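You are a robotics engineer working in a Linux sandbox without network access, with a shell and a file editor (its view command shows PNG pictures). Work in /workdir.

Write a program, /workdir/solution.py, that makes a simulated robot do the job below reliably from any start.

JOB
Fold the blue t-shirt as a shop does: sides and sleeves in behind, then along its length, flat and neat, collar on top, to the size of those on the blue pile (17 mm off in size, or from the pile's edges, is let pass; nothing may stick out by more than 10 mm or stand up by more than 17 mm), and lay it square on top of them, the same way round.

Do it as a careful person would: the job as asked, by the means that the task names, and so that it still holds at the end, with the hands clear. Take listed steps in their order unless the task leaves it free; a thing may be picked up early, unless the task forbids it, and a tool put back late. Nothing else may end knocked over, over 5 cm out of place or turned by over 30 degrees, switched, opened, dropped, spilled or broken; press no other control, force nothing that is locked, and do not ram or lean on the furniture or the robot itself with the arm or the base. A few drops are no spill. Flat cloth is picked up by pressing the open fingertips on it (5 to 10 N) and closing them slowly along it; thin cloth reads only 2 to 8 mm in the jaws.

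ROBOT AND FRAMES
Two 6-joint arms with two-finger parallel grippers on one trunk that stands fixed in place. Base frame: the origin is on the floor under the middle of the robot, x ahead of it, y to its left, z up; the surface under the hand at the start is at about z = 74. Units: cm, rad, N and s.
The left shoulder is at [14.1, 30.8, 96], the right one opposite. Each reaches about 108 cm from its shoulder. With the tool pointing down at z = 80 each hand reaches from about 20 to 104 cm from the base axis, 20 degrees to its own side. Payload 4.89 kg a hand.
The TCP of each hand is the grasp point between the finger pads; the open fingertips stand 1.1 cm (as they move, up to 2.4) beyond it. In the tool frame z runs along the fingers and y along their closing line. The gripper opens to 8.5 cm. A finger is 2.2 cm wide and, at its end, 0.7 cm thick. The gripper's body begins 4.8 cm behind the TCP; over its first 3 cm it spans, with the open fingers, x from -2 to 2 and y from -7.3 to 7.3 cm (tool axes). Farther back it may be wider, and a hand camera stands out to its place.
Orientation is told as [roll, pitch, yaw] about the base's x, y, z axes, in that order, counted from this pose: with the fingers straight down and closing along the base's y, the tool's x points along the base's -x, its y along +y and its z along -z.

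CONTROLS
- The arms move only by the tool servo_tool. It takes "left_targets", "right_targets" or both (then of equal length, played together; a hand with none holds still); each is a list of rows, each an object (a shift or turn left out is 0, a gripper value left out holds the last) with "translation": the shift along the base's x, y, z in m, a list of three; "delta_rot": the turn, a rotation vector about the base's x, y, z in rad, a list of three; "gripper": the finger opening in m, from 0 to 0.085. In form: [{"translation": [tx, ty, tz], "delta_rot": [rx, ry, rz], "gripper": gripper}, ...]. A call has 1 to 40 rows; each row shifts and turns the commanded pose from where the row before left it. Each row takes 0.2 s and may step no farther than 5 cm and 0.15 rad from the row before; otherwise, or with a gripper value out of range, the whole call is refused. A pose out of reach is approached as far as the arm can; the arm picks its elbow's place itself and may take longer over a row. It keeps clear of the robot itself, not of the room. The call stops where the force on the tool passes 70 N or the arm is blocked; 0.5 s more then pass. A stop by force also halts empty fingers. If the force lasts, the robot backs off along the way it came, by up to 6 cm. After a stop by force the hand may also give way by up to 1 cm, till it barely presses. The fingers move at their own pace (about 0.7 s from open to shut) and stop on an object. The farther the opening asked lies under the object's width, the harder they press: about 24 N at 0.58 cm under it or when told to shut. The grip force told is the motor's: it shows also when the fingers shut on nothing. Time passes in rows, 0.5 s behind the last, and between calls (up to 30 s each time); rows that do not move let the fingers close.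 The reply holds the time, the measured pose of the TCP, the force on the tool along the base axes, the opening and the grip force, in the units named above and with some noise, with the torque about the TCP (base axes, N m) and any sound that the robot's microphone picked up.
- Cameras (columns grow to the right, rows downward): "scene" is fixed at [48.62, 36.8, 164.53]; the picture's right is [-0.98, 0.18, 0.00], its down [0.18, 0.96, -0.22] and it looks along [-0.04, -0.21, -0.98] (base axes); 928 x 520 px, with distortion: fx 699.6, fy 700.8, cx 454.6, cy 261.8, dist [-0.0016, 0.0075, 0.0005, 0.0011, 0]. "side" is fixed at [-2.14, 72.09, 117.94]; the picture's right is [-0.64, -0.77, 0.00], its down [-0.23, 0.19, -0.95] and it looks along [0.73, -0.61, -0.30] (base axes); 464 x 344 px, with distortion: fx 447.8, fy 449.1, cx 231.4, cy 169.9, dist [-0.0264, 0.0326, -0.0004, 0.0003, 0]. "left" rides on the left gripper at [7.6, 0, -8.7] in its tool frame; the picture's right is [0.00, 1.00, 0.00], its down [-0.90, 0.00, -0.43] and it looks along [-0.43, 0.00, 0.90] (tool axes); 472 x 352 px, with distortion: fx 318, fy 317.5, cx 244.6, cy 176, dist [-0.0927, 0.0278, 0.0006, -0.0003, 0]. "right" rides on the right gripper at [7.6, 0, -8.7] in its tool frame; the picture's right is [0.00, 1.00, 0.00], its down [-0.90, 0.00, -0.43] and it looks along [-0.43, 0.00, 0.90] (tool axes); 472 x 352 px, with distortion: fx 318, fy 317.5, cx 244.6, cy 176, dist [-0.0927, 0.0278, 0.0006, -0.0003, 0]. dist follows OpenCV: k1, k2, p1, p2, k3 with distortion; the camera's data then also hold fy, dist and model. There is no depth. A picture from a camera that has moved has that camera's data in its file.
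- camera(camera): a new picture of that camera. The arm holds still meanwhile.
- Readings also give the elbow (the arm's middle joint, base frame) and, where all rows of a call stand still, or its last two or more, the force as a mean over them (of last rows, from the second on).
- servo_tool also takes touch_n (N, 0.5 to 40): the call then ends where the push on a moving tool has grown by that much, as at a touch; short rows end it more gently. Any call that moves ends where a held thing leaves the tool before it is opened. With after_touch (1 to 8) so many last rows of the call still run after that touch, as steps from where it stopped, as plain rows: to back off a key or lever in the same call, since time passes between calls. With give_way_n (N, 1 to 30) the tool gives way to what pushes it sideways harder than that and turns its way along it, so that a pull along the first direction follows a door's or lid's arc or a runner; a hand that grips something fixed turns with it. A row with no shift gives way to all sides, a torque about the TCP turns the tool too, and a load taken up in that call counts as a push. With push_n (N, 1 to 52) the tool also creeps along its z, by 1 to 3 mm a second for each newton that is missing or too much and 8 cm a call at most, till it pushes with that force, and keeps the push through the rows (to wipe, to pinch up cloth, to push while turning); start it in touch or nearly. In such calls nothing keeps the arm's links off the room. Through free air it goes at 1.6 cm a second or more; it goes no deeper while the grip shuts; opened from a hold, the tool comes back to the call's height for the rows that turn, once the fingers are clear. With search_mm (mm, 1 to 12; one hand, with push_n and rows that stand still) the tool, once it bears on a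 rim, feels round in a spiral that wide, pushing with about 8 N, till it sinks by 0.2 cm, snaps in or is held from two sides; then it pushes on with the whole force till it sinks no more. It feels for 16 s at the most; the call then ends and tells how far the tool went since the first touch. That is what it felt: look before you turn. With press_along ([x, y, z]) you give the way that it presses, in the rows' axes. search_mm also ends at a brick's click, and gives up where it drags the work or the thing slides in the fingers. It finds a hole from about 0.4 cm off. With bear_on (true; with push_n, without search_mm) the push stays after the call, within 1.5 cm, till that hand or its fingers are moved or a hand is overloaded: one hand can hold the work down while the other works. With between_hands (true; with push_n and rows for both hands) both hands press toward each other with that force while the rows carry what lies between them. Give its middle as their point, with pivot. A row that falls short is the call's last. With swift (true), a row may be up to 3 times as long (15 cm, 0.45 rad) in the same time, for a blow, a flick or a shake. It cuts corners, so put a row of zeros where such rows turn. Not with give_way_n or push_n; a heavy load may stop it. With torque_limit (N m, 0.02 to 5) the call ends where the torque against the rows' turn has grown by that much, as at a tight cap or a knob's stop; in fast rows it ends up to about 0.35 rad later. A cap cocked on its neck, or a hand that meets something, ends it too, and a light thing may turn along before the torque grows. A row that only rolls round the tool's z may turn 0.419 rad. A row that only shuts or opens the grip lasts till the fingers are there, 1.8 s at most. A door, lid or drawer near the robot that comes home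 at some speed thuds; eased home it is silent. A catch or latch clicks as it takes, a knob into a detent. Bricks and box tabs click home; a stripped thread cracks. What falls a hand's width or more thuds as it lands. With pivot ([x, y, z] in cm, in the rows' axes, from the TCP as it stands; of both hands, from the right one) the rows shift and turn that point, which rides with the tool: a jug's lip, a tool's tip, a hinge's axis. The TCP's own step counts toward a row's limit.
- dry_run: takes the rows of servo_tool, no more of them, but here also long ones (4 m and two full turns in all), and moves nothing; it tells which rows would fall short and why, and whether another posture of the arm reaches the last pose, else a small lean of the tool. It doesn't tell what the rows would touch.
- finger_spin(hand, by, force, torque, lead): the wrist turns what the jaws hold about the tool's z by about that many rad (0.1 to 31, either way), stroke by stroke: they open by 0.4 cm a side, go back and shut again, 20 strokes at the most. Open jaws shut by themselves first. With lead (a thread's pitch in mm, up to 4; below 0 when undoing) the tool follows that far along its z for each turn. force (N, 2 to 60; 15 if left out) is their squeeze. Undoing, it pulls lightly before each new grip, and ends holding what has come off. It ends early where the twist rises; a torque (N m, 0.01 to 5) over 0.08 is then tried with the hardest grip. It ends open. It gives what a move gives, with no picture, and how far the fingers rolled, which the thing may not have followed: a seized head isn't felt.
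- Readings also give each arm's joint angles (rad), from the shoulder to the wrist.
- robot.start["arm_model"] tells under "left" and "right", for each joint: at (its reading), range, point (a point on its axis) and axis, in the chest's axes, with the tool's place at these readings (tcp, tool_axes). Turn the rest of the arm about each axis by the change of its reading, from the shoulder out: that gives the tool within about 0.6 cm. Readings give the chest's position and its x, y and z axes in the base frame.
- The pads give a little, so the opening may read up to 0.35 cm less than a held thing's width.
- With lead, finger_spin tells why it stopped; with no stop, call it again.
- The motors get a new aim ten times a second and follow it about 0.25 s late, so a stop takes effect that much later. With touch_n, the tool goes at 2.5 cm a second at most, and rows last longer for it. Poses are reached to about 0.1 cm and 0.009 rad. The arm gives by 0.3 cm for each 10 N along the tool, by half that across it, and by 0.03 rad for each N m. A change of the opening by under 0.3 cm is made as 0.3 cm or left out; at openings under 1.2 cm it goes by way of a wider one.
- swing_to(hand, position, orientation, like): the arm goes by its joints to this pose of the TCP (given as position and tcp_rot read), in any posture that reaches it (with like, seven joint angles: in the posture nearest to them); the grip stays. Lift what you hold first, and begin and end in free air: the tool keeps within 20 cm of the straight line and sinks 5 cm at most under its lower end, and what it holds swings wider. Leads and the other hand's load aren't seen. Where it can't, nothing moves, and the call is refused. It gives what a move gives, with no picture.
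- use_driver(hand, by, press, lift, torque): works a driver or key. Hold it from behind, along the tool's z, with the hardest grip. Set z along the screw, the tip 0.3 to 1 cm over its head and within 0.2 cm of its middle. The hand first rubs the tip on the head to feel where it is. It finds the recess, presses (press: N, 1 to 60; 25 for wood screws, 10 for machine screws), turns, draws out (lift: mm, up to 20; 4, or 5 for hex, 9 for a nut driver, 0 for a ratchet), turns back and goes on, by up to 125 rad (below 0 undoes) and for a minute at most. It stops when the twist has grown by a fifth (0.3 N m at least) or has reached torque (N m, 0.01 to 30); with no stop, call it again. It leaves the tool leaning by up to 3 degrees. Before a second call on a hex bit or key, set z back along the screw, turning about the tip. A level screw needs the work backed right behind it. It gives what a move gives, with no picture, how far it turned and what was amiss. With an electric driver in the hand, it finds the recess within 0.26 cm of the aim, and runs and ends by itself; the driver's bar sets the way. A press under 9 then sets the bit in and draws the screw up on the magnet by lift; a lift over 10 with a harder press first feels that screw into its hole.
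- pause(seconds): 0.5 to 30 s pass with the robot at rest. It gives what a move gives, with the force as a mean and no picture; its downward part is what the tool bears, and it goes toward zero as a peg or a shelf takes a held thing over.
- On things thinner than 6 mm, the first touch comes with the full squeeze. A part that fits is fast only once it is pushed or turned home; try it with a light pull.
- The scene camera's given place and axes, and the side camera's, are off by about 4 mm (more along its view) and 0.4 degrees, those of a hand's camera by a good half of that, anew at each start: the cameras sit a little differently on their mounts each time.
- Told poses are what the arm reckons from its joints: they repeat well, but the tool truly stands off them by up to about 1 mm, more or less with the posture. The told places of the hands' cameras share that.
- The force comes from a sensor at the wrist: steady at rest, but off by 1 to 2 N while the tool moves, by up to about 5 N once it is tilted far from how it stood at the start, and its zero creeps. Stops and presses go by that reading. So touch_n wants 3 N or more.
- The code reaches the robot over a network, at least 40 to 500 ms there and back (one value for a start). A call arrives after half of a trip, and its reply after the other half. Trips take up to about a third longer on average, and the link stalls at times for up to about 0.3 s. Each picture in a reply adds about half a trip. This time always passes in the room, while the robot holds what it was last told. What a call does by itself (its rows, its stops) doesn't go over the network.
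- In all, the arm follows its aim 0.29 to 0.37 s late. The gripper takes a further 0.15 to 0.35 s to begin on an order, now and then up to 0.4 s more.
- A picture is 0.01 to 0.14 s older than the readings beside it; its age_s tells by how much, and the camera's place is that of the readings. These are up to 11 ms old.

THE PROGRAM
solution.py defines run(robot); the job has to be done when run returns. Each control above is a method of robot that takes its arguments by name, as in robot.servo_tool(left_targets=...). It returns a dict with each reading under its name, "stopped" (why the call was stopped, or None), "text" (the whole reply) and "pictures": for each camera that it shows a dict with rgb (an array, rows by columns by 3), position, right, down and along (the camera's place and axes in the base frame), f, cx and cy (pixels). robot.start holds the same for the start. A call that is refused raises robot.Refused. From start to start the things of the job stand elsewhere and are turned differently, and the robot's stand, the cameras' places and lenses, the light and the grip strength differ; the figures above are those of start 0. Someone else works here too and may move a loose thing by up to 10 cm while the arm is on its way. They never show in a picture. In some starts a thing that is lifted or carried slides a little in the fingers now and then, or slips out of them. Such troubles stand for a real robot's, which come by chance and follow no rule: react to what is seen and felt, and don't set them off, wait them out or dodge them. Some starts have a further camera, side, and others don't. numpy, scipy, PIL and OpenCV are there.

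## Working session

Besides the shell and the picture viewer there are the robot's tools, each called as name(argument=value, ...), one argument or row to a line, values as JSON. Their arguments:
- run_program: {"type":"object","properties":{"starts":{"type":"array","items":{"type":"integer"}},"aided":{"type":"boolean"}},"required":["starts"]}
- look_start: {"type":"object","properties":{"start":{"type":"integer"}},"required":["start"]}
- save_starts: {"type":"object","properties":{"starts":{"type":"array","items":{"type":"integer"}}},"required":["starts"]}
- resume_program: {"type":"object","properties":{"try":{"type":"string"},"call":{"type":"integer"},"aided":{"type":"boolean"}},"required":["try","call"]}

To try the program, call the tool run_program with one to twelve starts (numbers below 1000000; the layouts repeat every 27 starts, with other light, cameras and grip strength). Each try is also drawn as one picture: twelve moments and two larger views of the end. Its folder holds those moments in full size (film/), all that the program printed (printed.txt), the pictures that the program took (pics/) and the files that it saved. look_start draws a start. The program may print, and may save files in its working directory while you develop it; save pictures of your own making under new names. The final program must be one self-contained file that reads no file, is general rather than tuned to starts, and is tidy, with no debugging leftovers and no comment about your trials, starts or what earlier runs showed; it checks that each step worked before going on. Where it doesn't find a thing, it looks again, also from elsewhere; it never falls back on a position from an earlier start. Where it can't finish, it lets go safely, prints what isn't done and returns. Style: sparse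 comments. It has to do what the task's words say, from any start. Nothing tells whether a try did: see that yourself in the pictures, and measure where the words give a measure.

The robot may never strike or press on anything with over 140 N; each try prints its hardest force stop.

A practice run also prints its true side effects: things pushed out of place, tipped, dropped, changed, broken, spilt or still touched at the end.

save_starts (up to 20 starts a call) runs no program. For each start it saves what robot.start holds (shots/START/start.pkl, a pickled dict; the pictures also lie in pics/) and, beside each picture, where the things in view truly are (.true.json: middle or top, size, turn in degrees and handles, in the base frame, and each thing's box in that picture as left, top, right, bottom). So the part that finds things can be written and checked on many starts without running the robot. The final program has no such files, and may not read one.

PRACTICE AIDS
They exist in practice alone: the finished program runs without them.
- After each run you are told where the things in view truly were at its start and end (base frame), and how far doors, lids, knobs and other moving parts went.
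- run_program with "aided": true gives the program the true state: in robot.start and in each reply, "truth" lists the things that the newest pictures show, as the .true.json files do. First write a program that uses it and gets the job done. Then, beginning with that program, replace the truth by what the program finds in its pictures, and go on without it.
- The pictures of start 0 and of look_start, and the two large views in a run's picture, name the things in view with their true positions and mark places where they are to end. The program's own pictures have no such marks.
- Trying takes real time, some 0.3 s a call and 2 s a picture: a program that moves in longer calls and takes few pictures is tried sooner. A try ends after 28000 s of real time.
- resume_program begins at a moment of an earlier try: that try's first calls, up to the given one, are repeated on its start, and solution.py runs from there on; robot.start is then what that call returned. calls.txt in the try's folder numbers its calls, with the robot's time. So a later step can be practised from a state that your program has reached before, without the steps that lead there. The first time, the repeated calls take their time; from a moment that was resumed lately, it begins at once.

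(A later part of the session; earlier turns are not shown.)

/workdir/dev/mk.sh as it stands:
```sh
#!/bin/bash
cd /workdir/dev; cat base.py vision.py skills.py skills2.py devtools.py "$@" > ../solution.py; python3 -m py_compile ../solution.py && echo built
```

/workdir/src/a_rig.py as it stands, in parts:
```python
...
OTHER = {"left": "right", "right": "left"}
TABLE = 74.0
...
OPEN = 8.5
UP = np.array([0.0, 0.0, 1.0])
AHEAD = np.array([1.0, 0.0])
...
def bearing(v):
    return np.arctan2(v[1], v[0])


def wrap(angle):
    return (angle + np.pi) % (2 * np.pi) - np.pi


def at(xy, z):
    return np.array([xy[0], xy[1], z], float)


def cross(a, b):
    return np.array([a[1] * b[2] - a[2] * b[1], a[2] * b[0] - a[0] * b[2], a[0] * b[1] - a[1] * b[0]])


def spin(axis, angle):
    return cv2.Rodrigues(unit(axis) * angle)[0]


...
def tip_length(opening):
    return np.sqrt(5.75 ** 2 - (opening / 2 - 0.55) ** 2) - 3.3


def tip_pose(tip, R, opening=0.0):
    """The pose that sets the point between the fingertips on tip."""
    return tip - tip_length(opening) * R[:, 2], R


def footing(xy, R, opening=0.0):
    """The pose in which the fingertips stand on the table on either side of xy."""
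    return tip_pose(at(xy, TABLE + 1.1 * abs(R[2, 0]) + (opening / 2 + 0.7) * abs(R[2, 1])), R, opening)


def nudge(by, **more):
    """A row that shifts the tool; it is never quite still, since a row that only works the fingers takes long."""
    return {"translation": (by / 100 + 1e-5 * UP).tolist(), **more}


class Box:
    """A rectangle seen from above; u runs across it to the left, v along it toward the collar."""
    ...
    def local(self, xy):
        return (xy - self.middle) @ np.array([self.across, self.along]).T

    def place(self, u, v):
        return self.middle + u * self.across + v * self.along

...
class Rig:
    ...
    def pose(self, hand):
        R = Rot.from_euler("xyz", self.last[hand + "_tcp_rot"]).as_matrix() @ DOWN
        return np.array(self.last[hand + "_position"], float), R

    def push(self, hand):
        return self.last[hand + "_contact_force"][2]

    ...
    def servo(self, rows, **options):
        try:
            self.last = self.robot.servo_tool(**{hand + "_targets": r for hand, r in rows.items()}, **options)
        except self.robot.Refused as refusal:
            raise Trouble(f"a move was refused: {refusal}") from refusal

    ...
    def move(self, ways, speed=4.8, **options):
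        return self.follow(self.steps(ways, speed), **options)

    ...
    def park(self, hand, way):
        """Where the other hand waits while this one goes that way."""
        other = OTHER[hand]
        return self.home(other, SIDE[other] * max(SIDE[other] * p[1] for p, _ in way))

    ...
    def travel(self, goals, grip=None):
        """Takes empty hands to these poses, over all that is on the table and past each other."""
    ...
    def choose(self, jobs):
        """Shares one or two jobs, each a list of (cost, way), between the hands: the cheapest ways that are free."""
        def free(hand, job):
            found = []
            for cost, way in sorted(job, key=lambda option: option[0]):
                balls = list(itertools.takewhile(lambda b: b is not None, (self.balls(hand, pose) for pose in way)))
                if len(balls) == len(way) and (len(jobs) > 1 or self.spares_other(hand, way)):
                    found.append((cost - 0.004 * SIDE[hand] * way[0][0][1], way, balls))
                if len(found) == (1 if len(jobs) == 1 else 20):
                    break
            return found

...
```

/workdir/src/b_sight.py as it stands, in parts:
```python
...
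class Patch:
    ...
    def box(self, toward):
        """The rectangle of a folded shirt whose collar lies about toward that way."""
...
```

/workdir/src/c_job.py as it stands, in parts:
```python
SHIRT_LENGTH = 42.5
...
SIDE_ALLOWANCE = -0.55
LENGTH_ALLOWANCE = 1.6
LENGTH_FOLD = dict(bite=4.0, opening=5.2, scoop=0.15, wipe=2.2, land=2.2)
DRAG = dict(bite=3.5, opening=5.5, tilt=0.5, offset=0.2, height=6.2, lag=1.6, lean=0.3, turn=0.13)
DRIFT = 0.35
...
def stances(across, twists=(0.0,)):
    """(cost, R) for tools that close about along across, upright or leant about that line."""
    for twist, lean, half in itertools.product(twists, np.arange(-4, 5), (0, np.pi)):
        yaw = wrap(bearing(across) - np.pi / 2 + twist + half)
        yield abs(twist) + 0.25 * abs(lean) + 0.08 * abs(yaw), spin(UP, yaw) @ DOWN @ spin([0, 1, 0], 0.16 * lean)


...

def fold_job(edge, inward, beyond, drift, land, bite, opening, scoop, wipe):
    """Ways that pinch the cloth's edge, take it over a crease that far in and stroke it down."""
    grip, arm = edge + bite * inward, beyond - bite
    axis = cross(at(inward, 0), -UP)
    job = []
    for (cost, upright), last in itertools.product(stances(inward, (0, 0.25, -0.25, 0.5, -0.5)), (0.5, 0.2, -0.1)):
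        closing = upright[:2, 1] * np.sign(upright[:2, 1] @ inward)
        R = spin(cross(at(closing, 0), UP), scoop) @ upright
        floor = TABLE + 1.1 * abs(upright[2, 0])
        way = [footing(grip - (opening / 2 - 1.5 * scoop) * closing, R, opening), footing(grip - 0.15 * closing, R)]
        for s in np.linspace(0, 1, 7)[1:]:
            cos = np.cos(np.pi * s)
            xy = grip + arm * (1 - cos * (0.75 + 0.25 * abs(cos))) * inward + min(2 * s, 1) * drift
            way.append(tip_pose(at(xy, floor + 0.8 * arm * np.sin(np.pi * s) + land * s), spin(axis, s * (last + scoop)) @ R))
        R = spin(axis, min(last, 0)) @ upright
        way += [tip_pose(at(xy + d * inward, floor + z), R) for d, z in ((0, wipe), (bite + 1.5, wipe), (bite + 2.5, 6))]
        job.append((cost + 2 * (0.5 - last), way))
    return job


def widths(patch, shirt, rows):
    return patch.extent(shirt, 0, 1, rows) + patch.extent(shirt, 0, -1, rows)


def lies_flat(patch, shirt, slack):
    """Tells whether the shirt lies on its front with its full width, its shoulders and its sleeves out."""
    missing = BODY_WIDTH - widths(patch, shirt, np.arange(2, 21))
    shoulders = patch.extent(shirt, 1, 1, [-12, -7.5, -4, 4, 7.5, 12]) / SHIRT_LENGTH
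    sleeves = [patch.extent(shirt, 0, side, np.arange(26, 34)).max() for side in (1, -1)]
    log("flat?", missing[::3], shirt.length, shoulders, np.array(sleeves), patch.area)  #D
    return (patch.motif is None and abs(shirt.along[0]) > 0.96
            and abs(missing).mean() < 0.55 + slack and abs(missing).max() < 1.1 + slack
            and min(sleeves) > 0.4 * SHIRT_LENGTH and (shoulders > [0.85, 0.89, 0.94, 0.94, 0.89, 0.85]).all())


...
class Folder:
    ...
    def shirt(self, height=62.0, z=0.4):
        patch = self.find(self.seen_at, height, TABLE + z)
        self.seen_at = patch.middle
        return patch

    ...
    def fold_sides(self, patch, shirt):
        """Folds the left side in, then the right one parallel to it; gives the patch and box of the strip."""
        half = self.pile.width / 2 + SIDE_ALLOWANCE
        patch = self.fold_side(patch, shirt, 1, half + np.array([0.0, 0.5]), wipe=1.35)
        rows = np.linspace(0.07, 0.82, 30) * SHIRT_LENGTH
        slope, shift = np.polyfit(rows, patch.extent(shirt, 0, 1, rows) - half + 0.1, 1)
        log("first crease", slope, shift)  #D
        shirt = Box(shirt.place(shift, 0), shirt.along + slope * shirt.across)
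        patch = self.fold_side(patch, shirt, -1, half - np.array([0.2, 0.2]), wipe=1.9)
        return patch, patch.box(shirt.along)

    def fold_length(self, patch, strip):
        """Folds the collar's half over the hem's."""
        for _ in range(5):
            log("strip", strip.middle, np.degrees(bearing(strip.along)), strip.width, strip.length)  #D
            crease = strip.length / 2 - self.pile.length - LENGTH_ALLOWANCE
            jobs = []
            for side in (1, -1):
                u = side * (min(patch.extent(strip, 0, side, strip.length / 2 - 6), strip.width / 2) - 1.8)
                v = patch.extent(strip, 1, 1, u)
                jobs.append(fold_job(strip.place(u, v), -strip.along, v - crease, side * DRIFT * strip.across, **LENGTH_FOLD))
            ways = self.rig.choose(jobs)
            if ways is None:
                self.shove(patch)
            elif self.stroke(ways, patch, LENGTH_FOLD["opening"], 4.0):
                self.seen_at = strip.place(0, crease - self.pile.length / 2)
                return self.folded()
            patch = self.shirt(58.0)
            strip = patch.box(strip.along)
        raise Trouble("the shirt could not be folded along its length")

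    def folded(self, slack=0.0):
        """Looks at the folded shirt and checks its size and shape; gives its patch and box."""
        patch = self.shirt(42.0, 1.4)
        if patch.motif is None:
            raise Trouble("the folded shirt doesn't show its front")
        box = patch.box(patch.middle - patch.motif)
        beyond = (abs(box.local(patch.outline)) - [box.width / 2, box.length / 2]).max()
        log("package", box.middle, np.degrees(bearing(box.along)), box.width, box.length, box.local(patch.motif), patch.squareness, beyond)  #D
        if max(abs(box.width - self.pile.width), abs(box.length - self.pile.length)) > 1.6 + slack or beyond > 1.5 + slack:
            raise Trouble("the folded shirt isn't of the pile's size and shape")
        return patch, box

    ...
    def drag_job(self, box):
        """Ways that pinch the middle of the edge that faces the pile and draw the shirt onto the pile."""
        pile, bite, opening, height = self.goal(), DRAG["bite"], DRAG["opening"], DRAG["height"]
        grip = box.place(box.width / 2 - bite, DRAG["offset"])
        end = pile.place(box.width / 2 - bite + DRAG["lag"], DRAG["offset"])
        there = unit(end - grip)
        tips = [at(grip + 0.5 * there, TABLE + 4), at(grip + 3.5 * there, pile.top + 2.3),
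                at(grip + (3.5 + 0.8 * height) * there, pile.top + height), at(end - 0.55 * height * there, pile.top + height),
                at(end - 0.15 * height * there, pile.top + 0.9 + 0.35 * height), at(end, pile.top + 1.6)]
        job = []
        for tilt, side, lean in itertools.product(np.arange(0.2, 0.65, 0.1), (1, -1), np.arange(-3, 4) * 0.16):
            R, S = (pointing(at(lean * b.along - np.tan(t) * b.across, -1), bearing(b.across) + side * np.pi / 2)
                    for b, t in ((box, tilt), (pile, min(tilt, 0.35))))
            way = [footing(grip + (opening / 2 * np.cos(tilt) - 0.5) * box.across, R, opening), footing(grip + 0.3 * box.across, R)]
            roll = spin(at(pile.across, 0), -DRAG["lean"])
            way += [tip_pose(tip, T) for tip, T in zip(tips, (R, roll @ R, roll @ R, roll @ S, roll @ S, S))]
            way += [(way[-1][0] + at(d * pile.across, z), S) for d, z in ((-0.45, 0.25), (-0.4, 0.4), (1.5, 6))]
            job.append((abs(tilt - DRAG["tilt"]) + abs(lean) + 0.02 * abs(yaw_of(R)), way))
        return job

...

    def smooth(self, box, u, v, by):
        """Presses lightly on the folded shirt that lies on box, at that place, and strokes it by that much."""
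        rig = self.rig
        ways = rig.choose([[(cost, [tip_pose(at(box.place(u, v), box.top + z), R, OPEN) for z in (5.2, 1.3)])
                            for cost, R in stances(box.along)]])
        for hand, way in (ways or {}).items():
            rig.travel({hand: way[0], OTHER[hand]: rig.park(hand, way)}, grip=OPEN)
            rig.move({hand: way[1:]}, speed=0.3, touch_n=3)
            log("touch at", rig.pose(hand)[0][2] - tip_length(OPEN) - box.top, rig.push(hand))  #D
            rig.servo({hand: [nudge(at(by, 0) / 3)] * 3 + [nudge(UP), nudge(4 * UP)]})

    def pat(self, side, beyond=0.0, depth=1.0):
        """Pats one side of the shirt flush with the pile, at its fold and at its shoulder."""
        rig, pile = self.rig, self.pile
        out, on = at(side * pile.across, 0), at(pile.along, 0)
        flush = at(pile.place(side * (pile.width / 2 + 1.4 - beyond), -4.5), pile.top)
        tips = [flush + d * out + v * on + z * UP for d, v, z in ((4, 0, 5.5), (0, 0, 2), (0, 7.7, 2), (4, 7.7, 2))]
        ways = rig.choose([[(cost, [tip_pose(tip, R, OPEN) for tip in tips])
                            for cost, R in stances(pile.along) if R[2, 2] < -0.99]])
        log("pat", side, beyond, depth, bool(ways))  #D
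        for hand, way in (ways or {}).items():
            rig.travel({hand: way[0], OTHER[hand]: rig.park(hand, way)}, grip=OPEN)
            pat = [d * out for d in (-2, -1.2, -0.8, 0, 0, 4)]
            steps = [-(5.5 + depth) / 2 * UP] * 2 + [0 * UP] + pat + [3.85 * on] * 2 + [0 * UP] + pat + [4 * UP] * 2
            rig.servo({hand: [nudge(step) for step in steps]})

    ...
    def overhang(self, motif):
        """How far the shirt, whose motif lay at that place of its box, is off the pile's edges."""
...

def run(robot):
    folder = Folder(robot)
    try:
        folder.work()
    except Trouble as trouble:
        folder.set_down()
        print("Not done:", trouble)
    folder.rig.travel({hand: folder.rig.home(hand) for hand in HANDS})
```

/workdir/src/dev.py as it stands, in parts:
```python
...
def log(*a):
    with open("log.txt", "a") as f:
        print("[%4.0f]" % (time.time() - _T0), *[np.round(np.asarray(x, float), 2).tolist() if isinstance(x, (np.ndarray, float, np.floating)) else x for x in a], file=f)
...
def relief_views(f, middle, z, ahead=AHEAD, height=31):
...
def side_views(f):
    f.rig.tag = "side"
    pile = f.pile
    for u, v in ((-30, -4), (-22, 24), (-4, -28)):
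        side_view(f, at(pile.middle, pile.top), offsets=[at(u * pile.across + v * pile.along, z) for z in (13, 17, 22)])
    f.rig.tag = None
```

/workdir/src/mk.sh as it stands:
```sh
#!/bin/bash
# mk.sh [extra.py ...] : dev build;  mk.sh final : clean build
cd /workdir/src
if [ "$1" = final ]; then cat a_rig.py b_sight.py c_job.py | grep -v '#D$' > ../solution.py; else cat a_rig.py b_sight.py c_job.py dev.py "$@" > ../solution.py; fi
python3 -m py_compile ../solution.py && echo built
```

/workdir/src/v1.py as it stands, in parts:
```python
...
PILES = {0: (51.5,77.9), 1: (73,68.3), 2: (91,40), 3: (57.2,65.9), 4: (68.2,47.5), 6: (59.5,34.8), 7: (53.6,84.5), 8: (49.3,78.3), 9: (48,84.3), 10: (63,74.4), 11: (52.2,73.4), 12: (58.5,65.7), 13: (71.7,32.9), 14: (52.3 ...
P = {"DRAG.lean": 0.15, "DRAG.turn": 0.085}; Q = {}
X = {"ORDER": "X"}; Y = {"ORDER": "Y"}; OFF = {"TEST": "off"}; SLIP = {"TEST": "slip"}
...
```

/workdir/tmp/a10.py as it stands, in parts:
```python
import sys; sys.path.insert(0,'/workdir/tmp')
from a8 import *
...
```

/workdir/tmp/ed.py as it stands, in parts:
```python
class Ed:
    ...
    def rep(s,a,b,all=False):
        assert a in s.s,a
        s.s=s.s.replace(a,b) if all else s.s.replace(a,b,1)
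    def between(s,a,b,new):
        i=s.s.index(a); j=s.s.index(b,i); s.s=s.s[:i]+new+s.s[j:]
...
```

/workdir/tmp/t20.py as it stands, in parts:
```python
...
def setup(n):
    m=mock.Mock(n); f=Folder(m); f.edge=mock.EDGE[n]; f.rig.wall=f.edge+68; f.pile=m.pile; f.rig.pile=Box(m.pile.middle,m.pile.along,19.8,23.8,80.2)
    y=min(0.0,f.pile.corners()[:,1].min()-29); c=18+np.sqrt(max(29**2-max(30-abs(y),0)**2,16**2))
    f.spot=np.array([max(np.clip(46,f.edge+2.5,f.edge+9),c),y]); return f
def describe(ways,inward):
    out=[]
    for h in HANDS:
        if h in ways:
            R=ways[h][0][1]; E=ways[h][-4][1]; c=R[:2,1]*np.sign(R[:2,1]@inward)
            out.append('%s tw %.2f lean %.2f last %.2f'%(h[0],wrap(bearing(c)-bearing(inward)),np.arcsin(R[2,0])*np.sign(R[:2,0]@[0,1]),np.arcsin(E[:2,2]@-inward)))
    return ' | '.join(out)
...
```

```bash
cd /workdir/src; cp c_job.py ../dev/c_job_020.py; cat ../tmp/ed.py; cat > ../tmp/e21.py <<'EOF'
import sys; sys.path.insert(0,'/workdir/tmp')
from ed import *
with Ed('c_job.py') as e:
    e.rep('''LENGTH_ALLOWANCE = 1.6
''','''LENGTH_ALLOWANCE = 1.6
SKEW = 0.8
''')
    e.rep("lag=1.6, lean=0.3, turn=0.13)","lag=1.6, lean=0.15, turn=0.085)")
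    e.between('def fold_job(','def widths(','''def fold_job(edge, inward, beyond, drift, land, bite, opening, scoop, wipe):
    """Ways that pinch the cloth's edge, take it over a crease that far in and stroke it down.

    The fold mirrors the cloth, so a hand that pinches at an angle to the edge turns to the opposite angle if it can."""
    grip, arm = edge + bite * inward, beyond - bite
    axis = cross(at(inward, 0), -UP)
    job = []
    for (cost, upright), last in itertools.product(stances(inward, (0, 0.25, -0.25, 0.5, -0.5)), (0.5, 0.2, -0.1)):
        closing = upright[:2, 1] * np.sign(upright[:2, 1] @ inward)
        twist = wrap(bearing(closing) - bearing(inward))
        R = spin(cross(at(closing, 0), UP), scoop) @ upright
        floor = TABLE + 1.1 * abs(upright[2, 0])
        for back in (2 * twist, twist, 0) if abs(twist) > 0.1 and bite > 3 else (0,):
            way = [footing(grip - (opening / 2 - 1.5 * scoop) * closing, R, opening), footing(grip - 0.15 * closing, R)]
            for s in np.linspace(0, 1, 7)[1:]:
                cos = np.cos(np.pi * s)
                xy = grip + arm * (1 - cos * (0.75 + 0.25 * abs(cos))) * inward + min(2 * s, 1) * drift
                tip = at(xy, floor + 0.8 * arm * np.sin(np.pi * s) + land * s)
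                way.append(tip_pose(tip, spin(axis, s * (last + scoop)) @ spin(UP, -s * back) @ R))
            S = spin(axis, min(last, 0)) @ spin(UP, -back) @ upright
            way += [tip_pose(at(xy + d * inward, floor + z), S)
                    for d, z in ((0, wipe), (bite + 1.5, wipe), (bite + 2.5, 6))]
            job.append((cost + 2 * (0.5 - last) + 0.6 * abs(2 * twist - back) * (bite > 3), way))
    return job


''')
    e.rep('''    return (patch.motif is None and abs(shirt.along[0]) > 0.96
''','''    return (patch.motif is None and abs(shirt.along[0]) > 0.96 and shirt.length > SHIRT_LENGTH - 1.0 - slack / 2
''')
    e.rep("half - np.array([0.2, 0.2]), wipe=1.9)","half + np.array([-0.65, 0.05]), wipe=1.9)")
    e.rep("crease = strip.length / 2 - self.pile.length - LENGTH_ALLOWANCE","crease = max(strip.length, SHIRT_LENGTH + 0.4) - strip.length / 2 - self.pile.length - LENGTH_ALLOWANCE")
    e.rep('''                jobs.append(fold_job(strip.place(u, v), -strip.along, v - crease, side * DRIFT * strip.across, **LENGTH_FOLD))
''','''                drift = (side * DRIFT + SKEW) * strip.across
                jobs.append(fold_job(strip.place(u, v), -strip.along, v - crease, drift, **LENGTH_FOLD))
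''')
    e.rep('''        if max(abs(box.width - self.pile.width), abs(box.length - self.pile.length)) > 1.6 + slack or beyond > 1.5 + slack:
''','''        off = max(abs(box.width - self.pile.width), abs(box.length - self.pile.length))
        if off > 1.7 + slack or beyond > 1.2 + slack or patch.squareness < 0.87 - 0.04 * slack:
''')
    e.rep('DRAG["lag"], DRAG["offset"])','DRAG["lag"], DRAG["offset"] - 0.3)')
    e.between('    def smooth(','    def pat(','''    def smooth(self, box, u, v, by, line=None, opening=OPEN):
        """Presses lightly on the folded shirt that lies on box, at that place, and strokes it by that much."""
        rig = self.rig
        ways = rig.choose([[(cost, [tip_pose(at(box.place(u, v), box.top + z), R, opening) for z in (5.2, 1.3)])
                            for cost, R in stances(box.along if line is None else line)]])
        log("smooth", u, v, box.local(box.middle + by), bool(ways))  #D
        for hand, way in (ways or {}).items():
            rig.travel({hand: way[0], OTHER[hand]: rig.park(hand, way)}, grip=opening)
            rig.move({hand: way[1:]}, speed=0.3, touch_n=3)
            log("touch at", rig.pose(hand)[0][2] - tip_length(opening) - box.top, rig.push(hand))  #D
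            rig.servo({hand: [nudge(at(by, 0) / 3)] * 3 + [nudge(UP), nudge(4 * UP)]})

''')
with Ed('a_rig.py') as e:
    e.rep("(1 if len(jobs) == 1 else 20)","(1 if len(jobs) == 1 else 36)")
EOF
python3 ../tmp/e21.py && ./mk.sh && cd /workdir && cat >> tmp/t20.py <<'EOF'
EOF
sed -i "s/out.append('%s tw %.2f lean %.2f last %.2f'%(h\[0\],/e=ways[h][-2][1][:2,1]; e=e*np.sign(e@inward); out.append('%s end %.2f tw %.2f lean %.2f last %.2f'%(h[0],wrap(bearing(e)-bearing(inward)),/" tmp/t20.py; python3 tmp/t20.py | grep -E "^(0|2|13|15|26) "
```

```text
class Ed:
    def __init__(s,p): s.p='/workdir/src/'+p; s.s=open(s.p).read()
    def rep(s,a,b,all=False):
        assert a in s.s,a
        s.s=s.s.replace(a,b) if all else s.s.replace(a,b,1)
    def between(s,a,b,new):
        i=s.s.index(a); j=s.s.index(b,i); s.s=s.s[:i]+new+s.s[j:]
    def __enter__(s): return s
    def __exit__(s,t,*a):
        if t is None: open(s.p,'w').write(s.s)
built
0 29 [51.5 77.9] [38.  0.] l end 0.00 tw 0.00 lean -0.16 last 0.49 | r end -0.00 tw -0.00 lean -0.00 last 0.50
2 54 [90.9 39.9] [56.5  0. ] l end -0.50 tw 0.50 lean -0.47 last 0.27 | r end 0.50 tw -0.50 lean 0.47 last 0.27
13 49 [71.7 32.9] [51.5 -8.6] l end -0.50 tw 0.50 lean -0.32 last 0.36 | r end 0.25 tw -0.25 lean 0.16 last 0.46
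15 24 [42.2 21.7] [ 44.19 -17.55] l end -0.50 tw 0.50 lean -0.32 last 0.36 | r end 0.50 tw -0.50 lean 0.32 last 0.36
26 44 [71.5 43. ] [46.5  0. ] l end -0.25 tw 0.25 lean 0.00 last 0.50 | r end -0.00 tw -0.00 lean 0.16 last 0.49
```

```bash
cd /workdir; cat > tmp/t21.py <<'EOF'
import sys; sys.path.insert(0,'/workdir/tmp')
from t20 import *
for n in (0,1,2,3,5,6,13,15,21,26):
    f=setup(n); shirt=Box(f.spot,AHEAD)
    for side in (1,-1):
        grip=dict(bite=1.8,opening=2.8,scoop=.1,wipe=1.35,land=1.3)
        w=f.rig.choose([fold_job(shirt.place(side*(8.6+b),v),-side*shirt.across,b,way*.35*shirt.along,**grip) for v,b,way in ((2,7.4,-1),(32.5,14.5,1))])
        print(n,side,f.spot,describe(w,-side*shirt.across) if w else None,flush=True)
EOF
python3 tmp/t21.py
```

```text
0 1 [38.  0.] l end 0.00 tw 0.00 lean 0.00 last 0.50 | r end 0.00 tw 0.00 lean 0.00 last 0.50
0 -1 [38.  0.] l end 0.00 tw 0.00 lean 0.00 last 0.50 | r end 0.00 tw 0.00 lean 0.00 last 0.50
1 1 [46.  0.] l end 0.00 tw 0.00 lean 0.16 last 0.49 | r end 0.00 tw 0.00 lean 0.00 last 0.50
1 -1 [46.  0.] l end 0.00 tw 0.00 lean 0.00 last 0.50 | r end 0.00 tw 0.00 lean -0.16 last 0.49
2 1 [56.5  0. ] l end 0.00 tw 0.00 lean 0.32 last 0.19 | r end 0.00 tw 0.00 lean 0.16 last 0.49
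2 -1 [56.5  0. ] l end 0.00 tw 0.00 lean -0.32 last 0.47 | r end 0.00 tw 0.00 lean -0.48 last 0.44
3 1 [34.  0.] l end 0.00 tw 0.00 lean 0.00 last 0.50 | r end 0.00 tw 0.00 lean 0.00 last 0.50
3 -1 [34.  0.] l end 0.00 tw 0.00 lean 0.00 last 0.50 | r end 0.00 tw 0.00 lean 0.00 last 0.50
5 1 [43.  0.] l end 0.00 tw 0.00 lean 0.16 last 0.49 | r end 0.00 tw 0.00 lean 0.00 last 0.50
5 -1 [43.  0.] l end 0.00 tw 0.00 lean 0.00 last 0.50 | r end 0.00 tw 0.00 lean -0.16 last 0.49
6 1 [43.   -6.32] l end 0.00 tw 0.00 lean 0.00 last 0.50 | r end 0.00 tw 0.00 lean 0.16 last 0.49
6 -1 [43.   -6.32] l end 0.00 tw 0.00 lean 0.00 last 0.50 | r end 0.00 tw 0.00 lean 0.00 last 0.50
13 1 [51.5 -8.6] l end 0.00 tw 0.00 lean 0.16 last 0.49 | r end 0.50 tw 0.50 lean 0.32 last 0.63
13 -1 [51.5 -8.6] l end 0.00 tw 0.00 lean 0.00 last 0.50 | r end 0.00 tw 0.00 lean -0.16 last 0.49
15 1 [ 44.19 -17.55] l end 0.00 tw 0.00 lean 0.00 last 0.50 | r end 0.00 tw 0.00 lean 0.00 last 0.50
15 -1 [ 44.19 -17.55] l end 0.00 tw 0.00 lean 0.00 last 0.50 | r end 0.00 tw 0.00 lean 0.00 last 0.50
21 1 [43.  -3.5] l end 0.00 tw 0.00 lean 0.16 last 0.49 | r end 0.00 tw 0.00 lean 0.00 last 0.50
21 -1 [43.  -3.5] l end 0.00 tw 0.00 lean 0.00 last 0.50 | r end 0.00 tw 0.00 lean 0.00 last 0.50
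26 1 [46.5  0. ] l end 0.00 tw 0.00 lean 0.16 last 0.49 | r end 0.00 tw 0.00 lean 0.00 last 0.50
26 -1 [46.5  0. ] l end 0.00 tw 0.00 lean 0.00 last 0.50 | r end 0.00 tw 0.00 lean -0.16 last 0.49
```

```bash
cd /workdir/src; cat > ../tmp/e22.py <<'EOF'
import sys; sys.path.insert(0,'/workdir/tmp')
from ed import *
with Ed('c_job.py') as e:
    e.rep(" and bite > 3 else"," else"); e.rep(" * (bite > 3), way",", way")
with Ed('v1.py') as e:
    e.between('P = {"DRAG.lean"','def run(robot)','''A = {"ORDER": "A"}; B = {"ORDER": "B"}; C = {"ORDER": "C"}
VARIANTS = {15: A, 0: B, 3: C, 2: B, 13: C, 7: A, 12: B, 14: C, 17: A, 19: B, 22: C, 24: A}
def _neaten(f, motif):
    pile = f.pile; U, V = pile.across, pile.along
    def see(tag="smooth"):
        if tag == "smooth": f.overhang(motif)
        f.rig.tag = tag; relief_views(f, pile.middle, 82.5, pile.along); f.rig.tag = None
    see("check")
    if ORDER in "AB":
        f.smooth(pile, 5.5, -3.2, 1.3 * U); f.smooth(pile, -6.2, -4.0, -1.0 * U); see()
        if ORDER == "A": f.smooth(pile, 6.0, 1.0, 1.3 * V)
        else: f.smooth(pile, 5.2, 3.0, 1.8 * V, U, 4.5)
    else:
        f.smooth(pile, 5.5, -0.8, 0.9 * U + 0.9 * V); f.smooth(pile, -6.2, -1.5, -1.0 * U); see()
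        f.smooth(pile, 6.0, 0.5, -0.9 * U)
    see()
    f.pat(1); f.pat(-1); see()
    side_views(f)
Folder.neaten = _neaten
''')
EOF
python3 ../tmp/e22.py && ./mk.sh v1.py && cd /workdir && (python3 src/mock.py 15 0 3 2 13 7 > tmp/m1.txt 2>&1 & python3 src/mock.py 12 14 17 19 22 24 > tmp/m2.txt 2>&1; wait; cut -c1-330 tmp/m1.txt tmp/m2.txt)
```

```text
built
layout 15
real 7
15 t=311 calls 178 cpu 7 clear 4.9 slides 2 ('', 156, 5, -100.0, [('l', [39.0, 33.0, 80.0], [-0.0, 0.0, -1.0], '')]) ('', 158, 5, -100.0, [('l', [37.0, 11.0, 80.0], [-0.0, 0.0, -1.0], '')])
layout 0
real 14
0 t=307 calls 176 cpu 7 clear 1.9 slides 2 ('', 152, 5, -100.0, [('l', [46.0, 88.0, 80.0], [-0.0, -0.0, -1.0], '')]) ('', 154, 5, -100.0, [('l', [48.0, 67.0, 80.0], [-0.0, -0.0, -1.0], '')])
layout 3
real 21
3 t=308 calls 178 cpu 7 clear 2.1 slides 2 ('', 154, 5, -100.0, [('l', [58.0, 78.0, 80.0], [-0.0, 0.0, -1.0], '')]) ('', 156, 5, -100.0, [('l', [48.0, 58.0, 80.0], [-0.0, 0.0, -1.0], '')])
layout 2
real 30
2 t=308 calls 183 cpu 9 clear 1.4 slides 2 ('', 165, 5, -100.0, [('l', [86.0, 50.0, 80.0], [-0.0, -0.0, -1.0], '')])
layout 13
real 38
13 t=317 calls 188 cpu 8 clear 5.9 slides 2 ('', 166, 5, -100.0, [('l', [71.0, 45.0, 80.0], [-0.0, 0.0, -1.0], '')]) ('', 168, 5, -100.0, [('l', [64.0, 24.0, 80.0], [-0.0, 0.0, -1.0], '')])
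layout 7
real 46
7 t=309 calls 176 cpu 7 clear 1.9 slides 2 ('', 152, 5, -100.0, [('l', [46.0, 93.0, 80.0], [-0.0, -0.0, -1.0], '')]) ('', 154, 5, -100.0, [('l', [53.0, 73.0, 80.0], [-0.0, -0.0, -1.0], '')])
layout 12
real 7
12 t=303 calls 178 cpu 7 clear 2.1 slides 2 ('', 154, 5, -100.0, [('l', [58.0, 77.0, 80.0], [-0.0, 0.0, -1.0], '')]) ('', 156, 5, -100.0, [('l', [50.0, 57.0, 80.0], [-0.0, 0.0, -1.0], '')])
layout 14
real 14
14 t=305 calls 176 cpu 7 clear 2.1 slides 2 ('', 154, 5, -100.0, [('l', [43.0, 83.0, 80.0], [-0.0, -0.0, -1.0], '')]) ('', 156, 5, -100.0, [('l', [53.0, 64.0, 80.0], [-0.0, -0.0, -1.0], '')])
layout 17
real 21
17 t=310 calls 178 cpu 7 clear 1.7 slides 2 ('', 154, 5, -100.0, [('l', [52.0, 47.0, 80.0], [-0.0, -0.0, -1.0], '')]) ('', 156, 5, -100.0, [('l', [55.0, 25.0, 80.0], [-0.0, -0.0, -1.0], '')])
layout 19
real 28
19 t=300 calls 174 cpu 7 clear 2.0 slides 2 ('', 152, 5, -100.0, [('l', [48.0, 71.0, 80.0], [-0.0, 0.0, -1.0], '')]) ('', 154, 5, -100.0, [('l', [48.0, 50.0, 80.0], [-0.0, 0.0, -1.0], '')])
layout 22
real 35
22 t=306 calls 176 cpu 7 clear 1.9 slides 2 ('', 152, 5, -100.0, [('l', [65.0, 72.0, 80.0], [-0.0, 0.0, -1.0], '')]) ('', 154, 5, -100.0, [('l', [57.0, 51.0, 80.0], [-0.0, 0.0, -1.0], '')])
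layout 24
real 43
24 t=312 calls 179 cpu 7 clear 2.0 slides 2 ('', 155, 5, -100.0, [('l', [62.0, 85.0, 80.0], [-0.0, -0.0, -1.0], '')]) ('', 157, 5, -100.0, [('l', [61.0, 63.0, 80.0], [-0.0, -0.0, -1.0], '')])
```

run_program(
  starts=[150,135,138,137,148,142,147,149,152,154,157,159],
  aided=true,
)

```text
start 150: the program ran to its end; ended at 360 s after 133 calls; force stops 0; side effects: none; picture: runs/021_start150/film.png
truly, at the start (base frame, cm): blue t-shirt middle [49.5, -19.5, 76.6], its own corners (two of the hem, then the upper outer ends) [[51.4, -19.5, 74.1], [46.1, -15.4, 74.1], [42.7, -12.8, 74.5], [58.3, -23.9, 74.1]], the middle of its top edge [45.2, -8.8, 74.1], 24% lying open; folded blue t-shirt middle [42.2, 21.7, 79.2], turned -96.0 degrees; folded blue t-shirt middle [42.4, 20.6, 77.1], turned -95.0 degrees; folded blue t-shirt middle [43.0, 21.0, 75.0], turned -97.0 degrees
truly, at the end (base frame, cm): blue t-shirt middle [52.9, -17.0, 75.5], its own corners (two of the hem, then the upper outer ends) [[44.9, -17.2, 74.7], [45.1, -14.8, 75.2], [49.5, -14.3, 74.8], [51.1, -20.0, 75.0]], the middle of its top edge [43.1, -16.6, 74.2], 25% lying open; folded blue t-shirt middle [42.4, 20.6, 77.1], turned -95.0 degrees; folded blue t-shirt middle [42.2, 21.7, 79.2], turned -96.0 degrees; folded blue t-shirt middle [43.0, 21.0, 75.0], turned -97.0 degrees
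layout 15
time up
real 3004

start 135: the program ran to its end; ended at 332 s after 182 calls; force stops 0; side effects: none; picture: runs/021_start135/film.png
truly, at the start (base frame, cm): blue t-shirt middle [62.8, 36.5, 76.6], its own corners (two of the hem, then the upper outer ends) [[64.7, 36.4, 74.1], [59.7, 40.8, 74.1], [56.5, 43.6, 74.5], [71.4, 31.5, 74.1]], the middle of its top edge [59.2, 47.4, 74.1], 24% lying open; folded blue t-shirt middle [51.5, 77.9, 79.2], turned -85.0 degrees; folded blue t-shirt middle [52.2, 77.7, 77.1], turned -84.0 degrees; folded blue t-shirt middle [52.7, 78.1, 75.0], turned -86.0 degrees
truly, at the end (base frame, cm): blue t-shirt middle [50.5, 78.2, 81.4], its own corners (two of the hem, then the upper outer ends) [[59.2, 80.7, 81.1], [59.3, 75.7, 81.2], [54.5, 82.5, 82.6], [52.7, 84.3, 81.0]], the middle of its top edge [62.0, 78.5, 80.4], 28% lying open
layout 0
real 2579

start 138: the program ran to its end; ended at 346 s after 133 calls; force stops 0; side effects: kids tee is still touched; picture: runs/021_start138/film.png
truly, at the start (base frame, cm): blue t-shirt middle [54.9, 31.4, 76.6], its own corners (two of the hem, then the upper outer ends) [[56.8, 31.0, 74.1], [52.6, 36.2, 74.1], [49.9, 39.5, 74.5], [62.5, 25.1, 74.1]], the middle of its top edge [53.3, 42.8, 74.1], 24% lying open; folded blue t-shirt middle [57.2, 65.9, 79.2], turned -116.0 degrees; folded blue t-shirt middle [57.0, 65.5, 77.1], turned -114.0 degrees; folded blue t-shirt middle [57.7, 65.9, 75.0], turned -117.0 degrees
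truly, at the end (base frame, cm): blue t-shirt middle [69.7, -3.9, 75.0], its own corners (two of the hem, then the upper outer ends) [[79.0, 18.2, 74.2], [61.7, 3.8, 75.2], [65.7, -17.3, 75.6], [54.4, 2.0, 74.4]], the middle of its top edge [64.0, -21.5, 74.7], 48% lying open
layout 3
time up
real 3079

start 137: the program ran to its end; ended at 358 s after 177 calls; force stops 0; side effects: none; picture: runs/021_start137/film.png
truly, at the start (base frame, cm): blue t-shirt middle [81.1, -6.3, 76.6], its own corners (two of the hem, then the upper outer ends) [[82.7, -7.3, 74.1], [80.5, -1.0, 74.1], [79.0, 2.9, 74.5], [86.2, -14.8, 74.1]], the middle of its top edge [83.2, 5.0, 74.1], 24% lying open; folded blue t-shirt middle [90.9, 39.9, 79.2], turned -84.0 degrees; folded blue t-shirt middle [91.5, 39.8, 77.1], turned -82.0 degrees
truly, at the end (base frame, cm): blue t-shirt middle [90.3, 39.2, 81.5], its own corners (two of the hem, then the upper outer ends) [[97.7, 44.4, 81.3], [99.4, 37.9, 81.2], [91.4, 37.8, 81.0], [91.2, 47.5, 81.1]], the middle of its top edge [101.7, 40.4, 80.4], 29% lying open
layout 2
real 2717

start 148: the program ran to its end; ended at 378 s after 161 calls; force stops 0; side effects: none; picture: runs/021_start148/film.png
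truly, at the start (base frame, cm): blue t-shirt middle [77.5, -1.6, 76.6], its own corners (two of the hem, then the upper outer ends) [[79.1, -2.6, 74.1], [76.8, 3.7, 74.1], [75.3, 7.6, 74.5], [82.7, -10.0, 74.1]], the middle of its top edge [79.6, 9.7, 74.1], 24% lying open; folded blue t-shirt middle [71.7, 32.9, 79.2], turned -111.0 degrees; folded blue t-shirt middle [71.6, 32.1, 77.1], turned -110.0 degrees; folded blue t-shirt middle [72.3, 32.7, 75.0], turned -112.0 degrees
truly, at the end (base frame, cm): blue t-shirt middle [60.1, 9.8, 75.3], its own corners (two of the hem, then the upper outer ends) [[68.6, 7.5, 74.8], [66.5, 5.3, 75.4], [64.8, 7.7, 74.5], [61.1, 18.9, 75.8]], the middle of its top edge [69.1, 4.5, 74.2], 26% lying open; folded blue t-shirt middle [71.7, 32.9, 79.2], turned -111.0 degrees; folded blue t-shirt middle [71.6, 32.1, 77.1], turned -110.0 degrees; folded blue t-shirt middle [72.3, 32.7, 75.0], turned -112.0 degrees
layout 13
time up
real 3001

start 142: the program ran to its end; ended at 369 s after 189 calls; force stops 0; side effects: none; picture: runs/021_start142/film.png
truly, at the start (base frame, cm): blue t-shirt middle [62.0, 38.8, 76.6], its own corners (two of the hem, then the upper outer ends) [[63.7, 38.0, 74.1], [60.8, 44.1, 74.1], [59.0, 47.9, 74.5], [67.9, 30.9, 74.1]], the middle of its top edge [63.0, 50.3, 74.1], 24% lying open; folded blue t-shirt middle [53.6, 84.5, 79.2], turned -72.0 degrees; folded blue t-shirt middle [54.2, 84.0, 77.1], turned -71.0 degrees; folded blue t-shirt middle [54.6, 84.9, 75.0], turned -74.0 degrees
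truly, at the end (base frame, cm): blue t-shirt middle [52.6, 84.8, 81.4], its own corners (two of the hem, then the upper outer ends) [[59.8, 90.5, 81.5], [61.2, 85.5, 81.0], [56.4, 89.9, 82.2], [50.4, 92.1, 81.3]], the middle of its top edge [63.5, 89.6, 80.4], 28% lying open
layout 7
real 2731

start 147: the program ran to its end; ended at 372 s after 206 calls; force stops 0; side effects: none; picture: runs/021_start147/film.png
truly, at the start (base frame, cm): blue t-shirt middle [53.9, 32.3, 76.6], its own corners (two of the hem, then the upper outer ends) [[55.8, 32.5, 74.1], [50.3, 36.3, 74.1], [46.9, 38.7, 74.5], [63.0, 28.3, 74.1]], the middle of its top edge [49.2, 42.8, 74.1], 24% lying open; folded blue t-shirt middle [58.5, 65.7, 79.2], turned -112.0 degrees; folded blue t-shirt middle [58.5, 65.0, 77.1], turned -111.0 degrees; folded blue t-shirt middle [59.2, 65.6, 75.0], turned -113.0 degrees
truly, at the end (base frame, cm): blue t-shirt middle [57.9, 66.1, 81.4], its own corners (two of the hem, then the upper outer ends) [[65.5, 65.4, 81.0], [63.6, 59.2, 81.1], [58.8, 59.4, 81.2], [61.6, 68.6, 81.1]], the middle of its top edge [67.8, 61.5, 80.4], 29% lying open; folded blue t-shirt middle [58.7, 66.2, 79.2], turned -113.0 degrees; folded blue t-shirt middle [58.5, 65.0, 77.1], turned -111.0 degrees; folded blue t-shirt middle [59.2, 65.6, 75.0], turned -114.0 degrees
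layout 12
real 2940

start 149: the program ran to its end; ended at 366 s after 180 calls; force stops 0; side effects: none; picture: runs/021_start149/film.png
truly, at the start (base frame, cm): blue t-shirt middle [50.1, 33.4, 76.6], its own corners (two of the hem, then the upper outer ends) [[51.7, 32.3, 74.1], [49.8, 38.7, 74.1], [48.5, 42.7, 74.5], [54.7, 24.6, 74.1]], the middle of its top edge [52.9, 44.5, 74.1], 24% lying open; folded blue t-shirt middle [52.3, 75.3, 79.2], turned -64.0 degrees; folded blue t-shirt middle [52.9, 74.4, 77.1], turned -63.0 degrees; folded blue t-shirt middle [53.1, 75.2, 75.0], turned -66.0 degrees
truly, at the end (base frame, cm): blue t-shirt middle [52.1, 75.0, 81.5], its own corners (two of the hem, then the upper outer ends) [[58.0, 81.3, 80.8], [59.3, 77.2, 81.4], [59.0, 71.8, 81.1], [57.4, 77.9, 80.8]], the middle of its top edge [61.8, 80.5, 80.4], 27% lying open; folded blue t-shirt middle [52.1, 75.8, 79.2], turned -66.0 degrees
layout 14
real 2578

start 152: the program ran to its end; ended at 298 s after 107 calls; force stops 0; side effects: kids tee is still touched; picture: runs/021_start152/film.png
truly, at the start (base frame, cm): blue t-shirt middle [62.7, -6.5, 76.6], its own corners (two of the hem, then the upper outer ends) [[64.2, -7.6, 74.1], [62.5, -1.2, 74.1], [61.3, 2.9, 74.5], [67.1, -15.4, 74.1]], the middle of its top edge [65.7, 4.6, 74.1], 24% lying open; folded blue t-shirt middle [58.0, 36.3, 79.2], turned -84.0 degrees; folded blue t-shirt middle [58.7, 36.2, 77.1], turned -83.0 degrees; folded blue t-shirt middle [59.2, 36.7, 75.0], turned -86.0 degrees
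truly, at the end (base frame, cm): blue t-shirt middle [58.5, -0.9, 75.3], its own corners (two of the hem, then the upper outer ends) [[68.5, -17.1, 74.2], [60.2, -18.4, 74.2], [52.2, 6.5, 74.1], [66.7, -8.1, 77.2]], the middle of its top edge [47.5, 6.4, 76.9], 51% lying open; folded blue t-shirt middle [58.7, 36.2, 77.1], turned -83.0 degrees; folded blue t-shirt middle [58.0, 36.3, 79.2], turned -84.0 degrees; folded blue t-shirt middle [59.2, 36.7, 75.0], turned -86.0 degrees
layout 17
time up
real 3029

start 154: the program ran to its end; ended at 344 s after 137 calls; force stops 0; side effects: kids tee is still touched; picture: runs/021_start154/film.png
truly, at the start (base frame, cm): blue t-shirt middle [67.2, 25.0, 76.6], its own corners (two of the hem, then the upper outer ends) [[69.0, 24.5, 74.1], [65.0, 29.9, 74.1], [62.5, 33.2, 74.5], [74.5, 18.3, 74.1]], the middle of its top edge [66.0, 36.4, 74.1], 24% lying open; folded blue t-shirt middle [52.7, 60.4, 79.2], turned -89.0 degrees; folded blue t-shirt middle [53.4, 59.9, 77.1], turned -88.0 degrees; folded blue t-shirt middle [53.7, 60.3, 75.0], turned -90.0 degrees
truly, at the end (base frame, cm): blue t-shirt middle [53.5, 14.7, 75.2], its own corners (two of the hem, then the upper outer ends) [[61.8, 15.9, 74.8], [61.8, 12.7, 74.9], [55.9, 18.6, 76.0], [57.5, 17.7, 75.6]], the middle of its top edge [64.9, 13.8, 74.2], 27% lying open; folded blue t-shirt middle [53.4, 59.9, 77.1], turned -88.0 degrees
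layout 19
time up
real 3044

start 157: the program ran to its end; ended at 322 s after 178 calls; force stops 0; side effects: none; picture: runs/021_start157/film.png
truly, at the start (base frame, cm): blue t-shirt middle [59.8, 32.3, 76.6], its own corners (two of the hem, then the upper outer ends) [[61.7, 32.0, 74.1], [57.2, 36.9, 74.1], [54.3, 40.0, 74.5], [67.8, 26.4, 74.1]], the middle of its top edge [57.4, 43.5, 74.1], 24% lying open; folded blue t-shirt middle [65.0, 59.9, 79.2], turned -110.0 degrees; folded blue t-shirt middle [65.0, 59.0, 77.1], turned -109.0 degrees
truly, at the end (base frame, cm): blue t-shirt middle [63.8, 60.2, 81.4], its own corners (two of the hem, then the upper outer ends) [[71.8, 59.3, 81.6], [68.9, 52.8, 81.2], [64.2, 51.9, 81.2], [69.7, 64.9, 81.1]], the middle of its top edge [74.8, 55.7, 80.4], 29% lying open; folded blue t-shirt middle [65.3, 60.5, 79.2], turned -112.0 degrees; folded blue t-shirt middle [65.0, 59.0, 77.1], turned -109.0 degrees
layout 22
real 2601

start 159: the program ran to its end; ended at 331 s after 189 calls; force stops 0; side effects: none; picture: runs/021_start159/film.png
truly, at the start (base frame, cm): blue t-shirt middle [63.7, 25.6, 76.6], its own corners (two of the hem, then the upper outer ends) [[65.4, 24.6, 74.1], [63.0, 30.9, 74.1], [61.5, 34.8, 74.5], [69.0, 17.2, 74.1]], the middle of its top edge [65.7, 36.9, 74.1], 24% lying open; folded blue t-shirt middle [66.3, 74.0, 79.2], turned -92.0 degrees; folded blue t-shirt middle [66.6, 73.2, 77.1], turned -91.0 degrees; folded blue t-shirt middle [67.2, 73.6, 75.0], turned -94.0 degrees
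truly, at the end (base frame, cm): blue t-shirt middle [65.3, 74.8, 81.4], its own corners (two of the hem, then the upper outer ends) [[73.8, 75.9, 81.7], [73.2, 70.6, 81.1], [69.6, 78.9, 82.0], [66.2, 79.5, 81.1]], the middle of its top edge [77.0, 75.6, 80.4], 28% lying open
layout 24
real 2599
```

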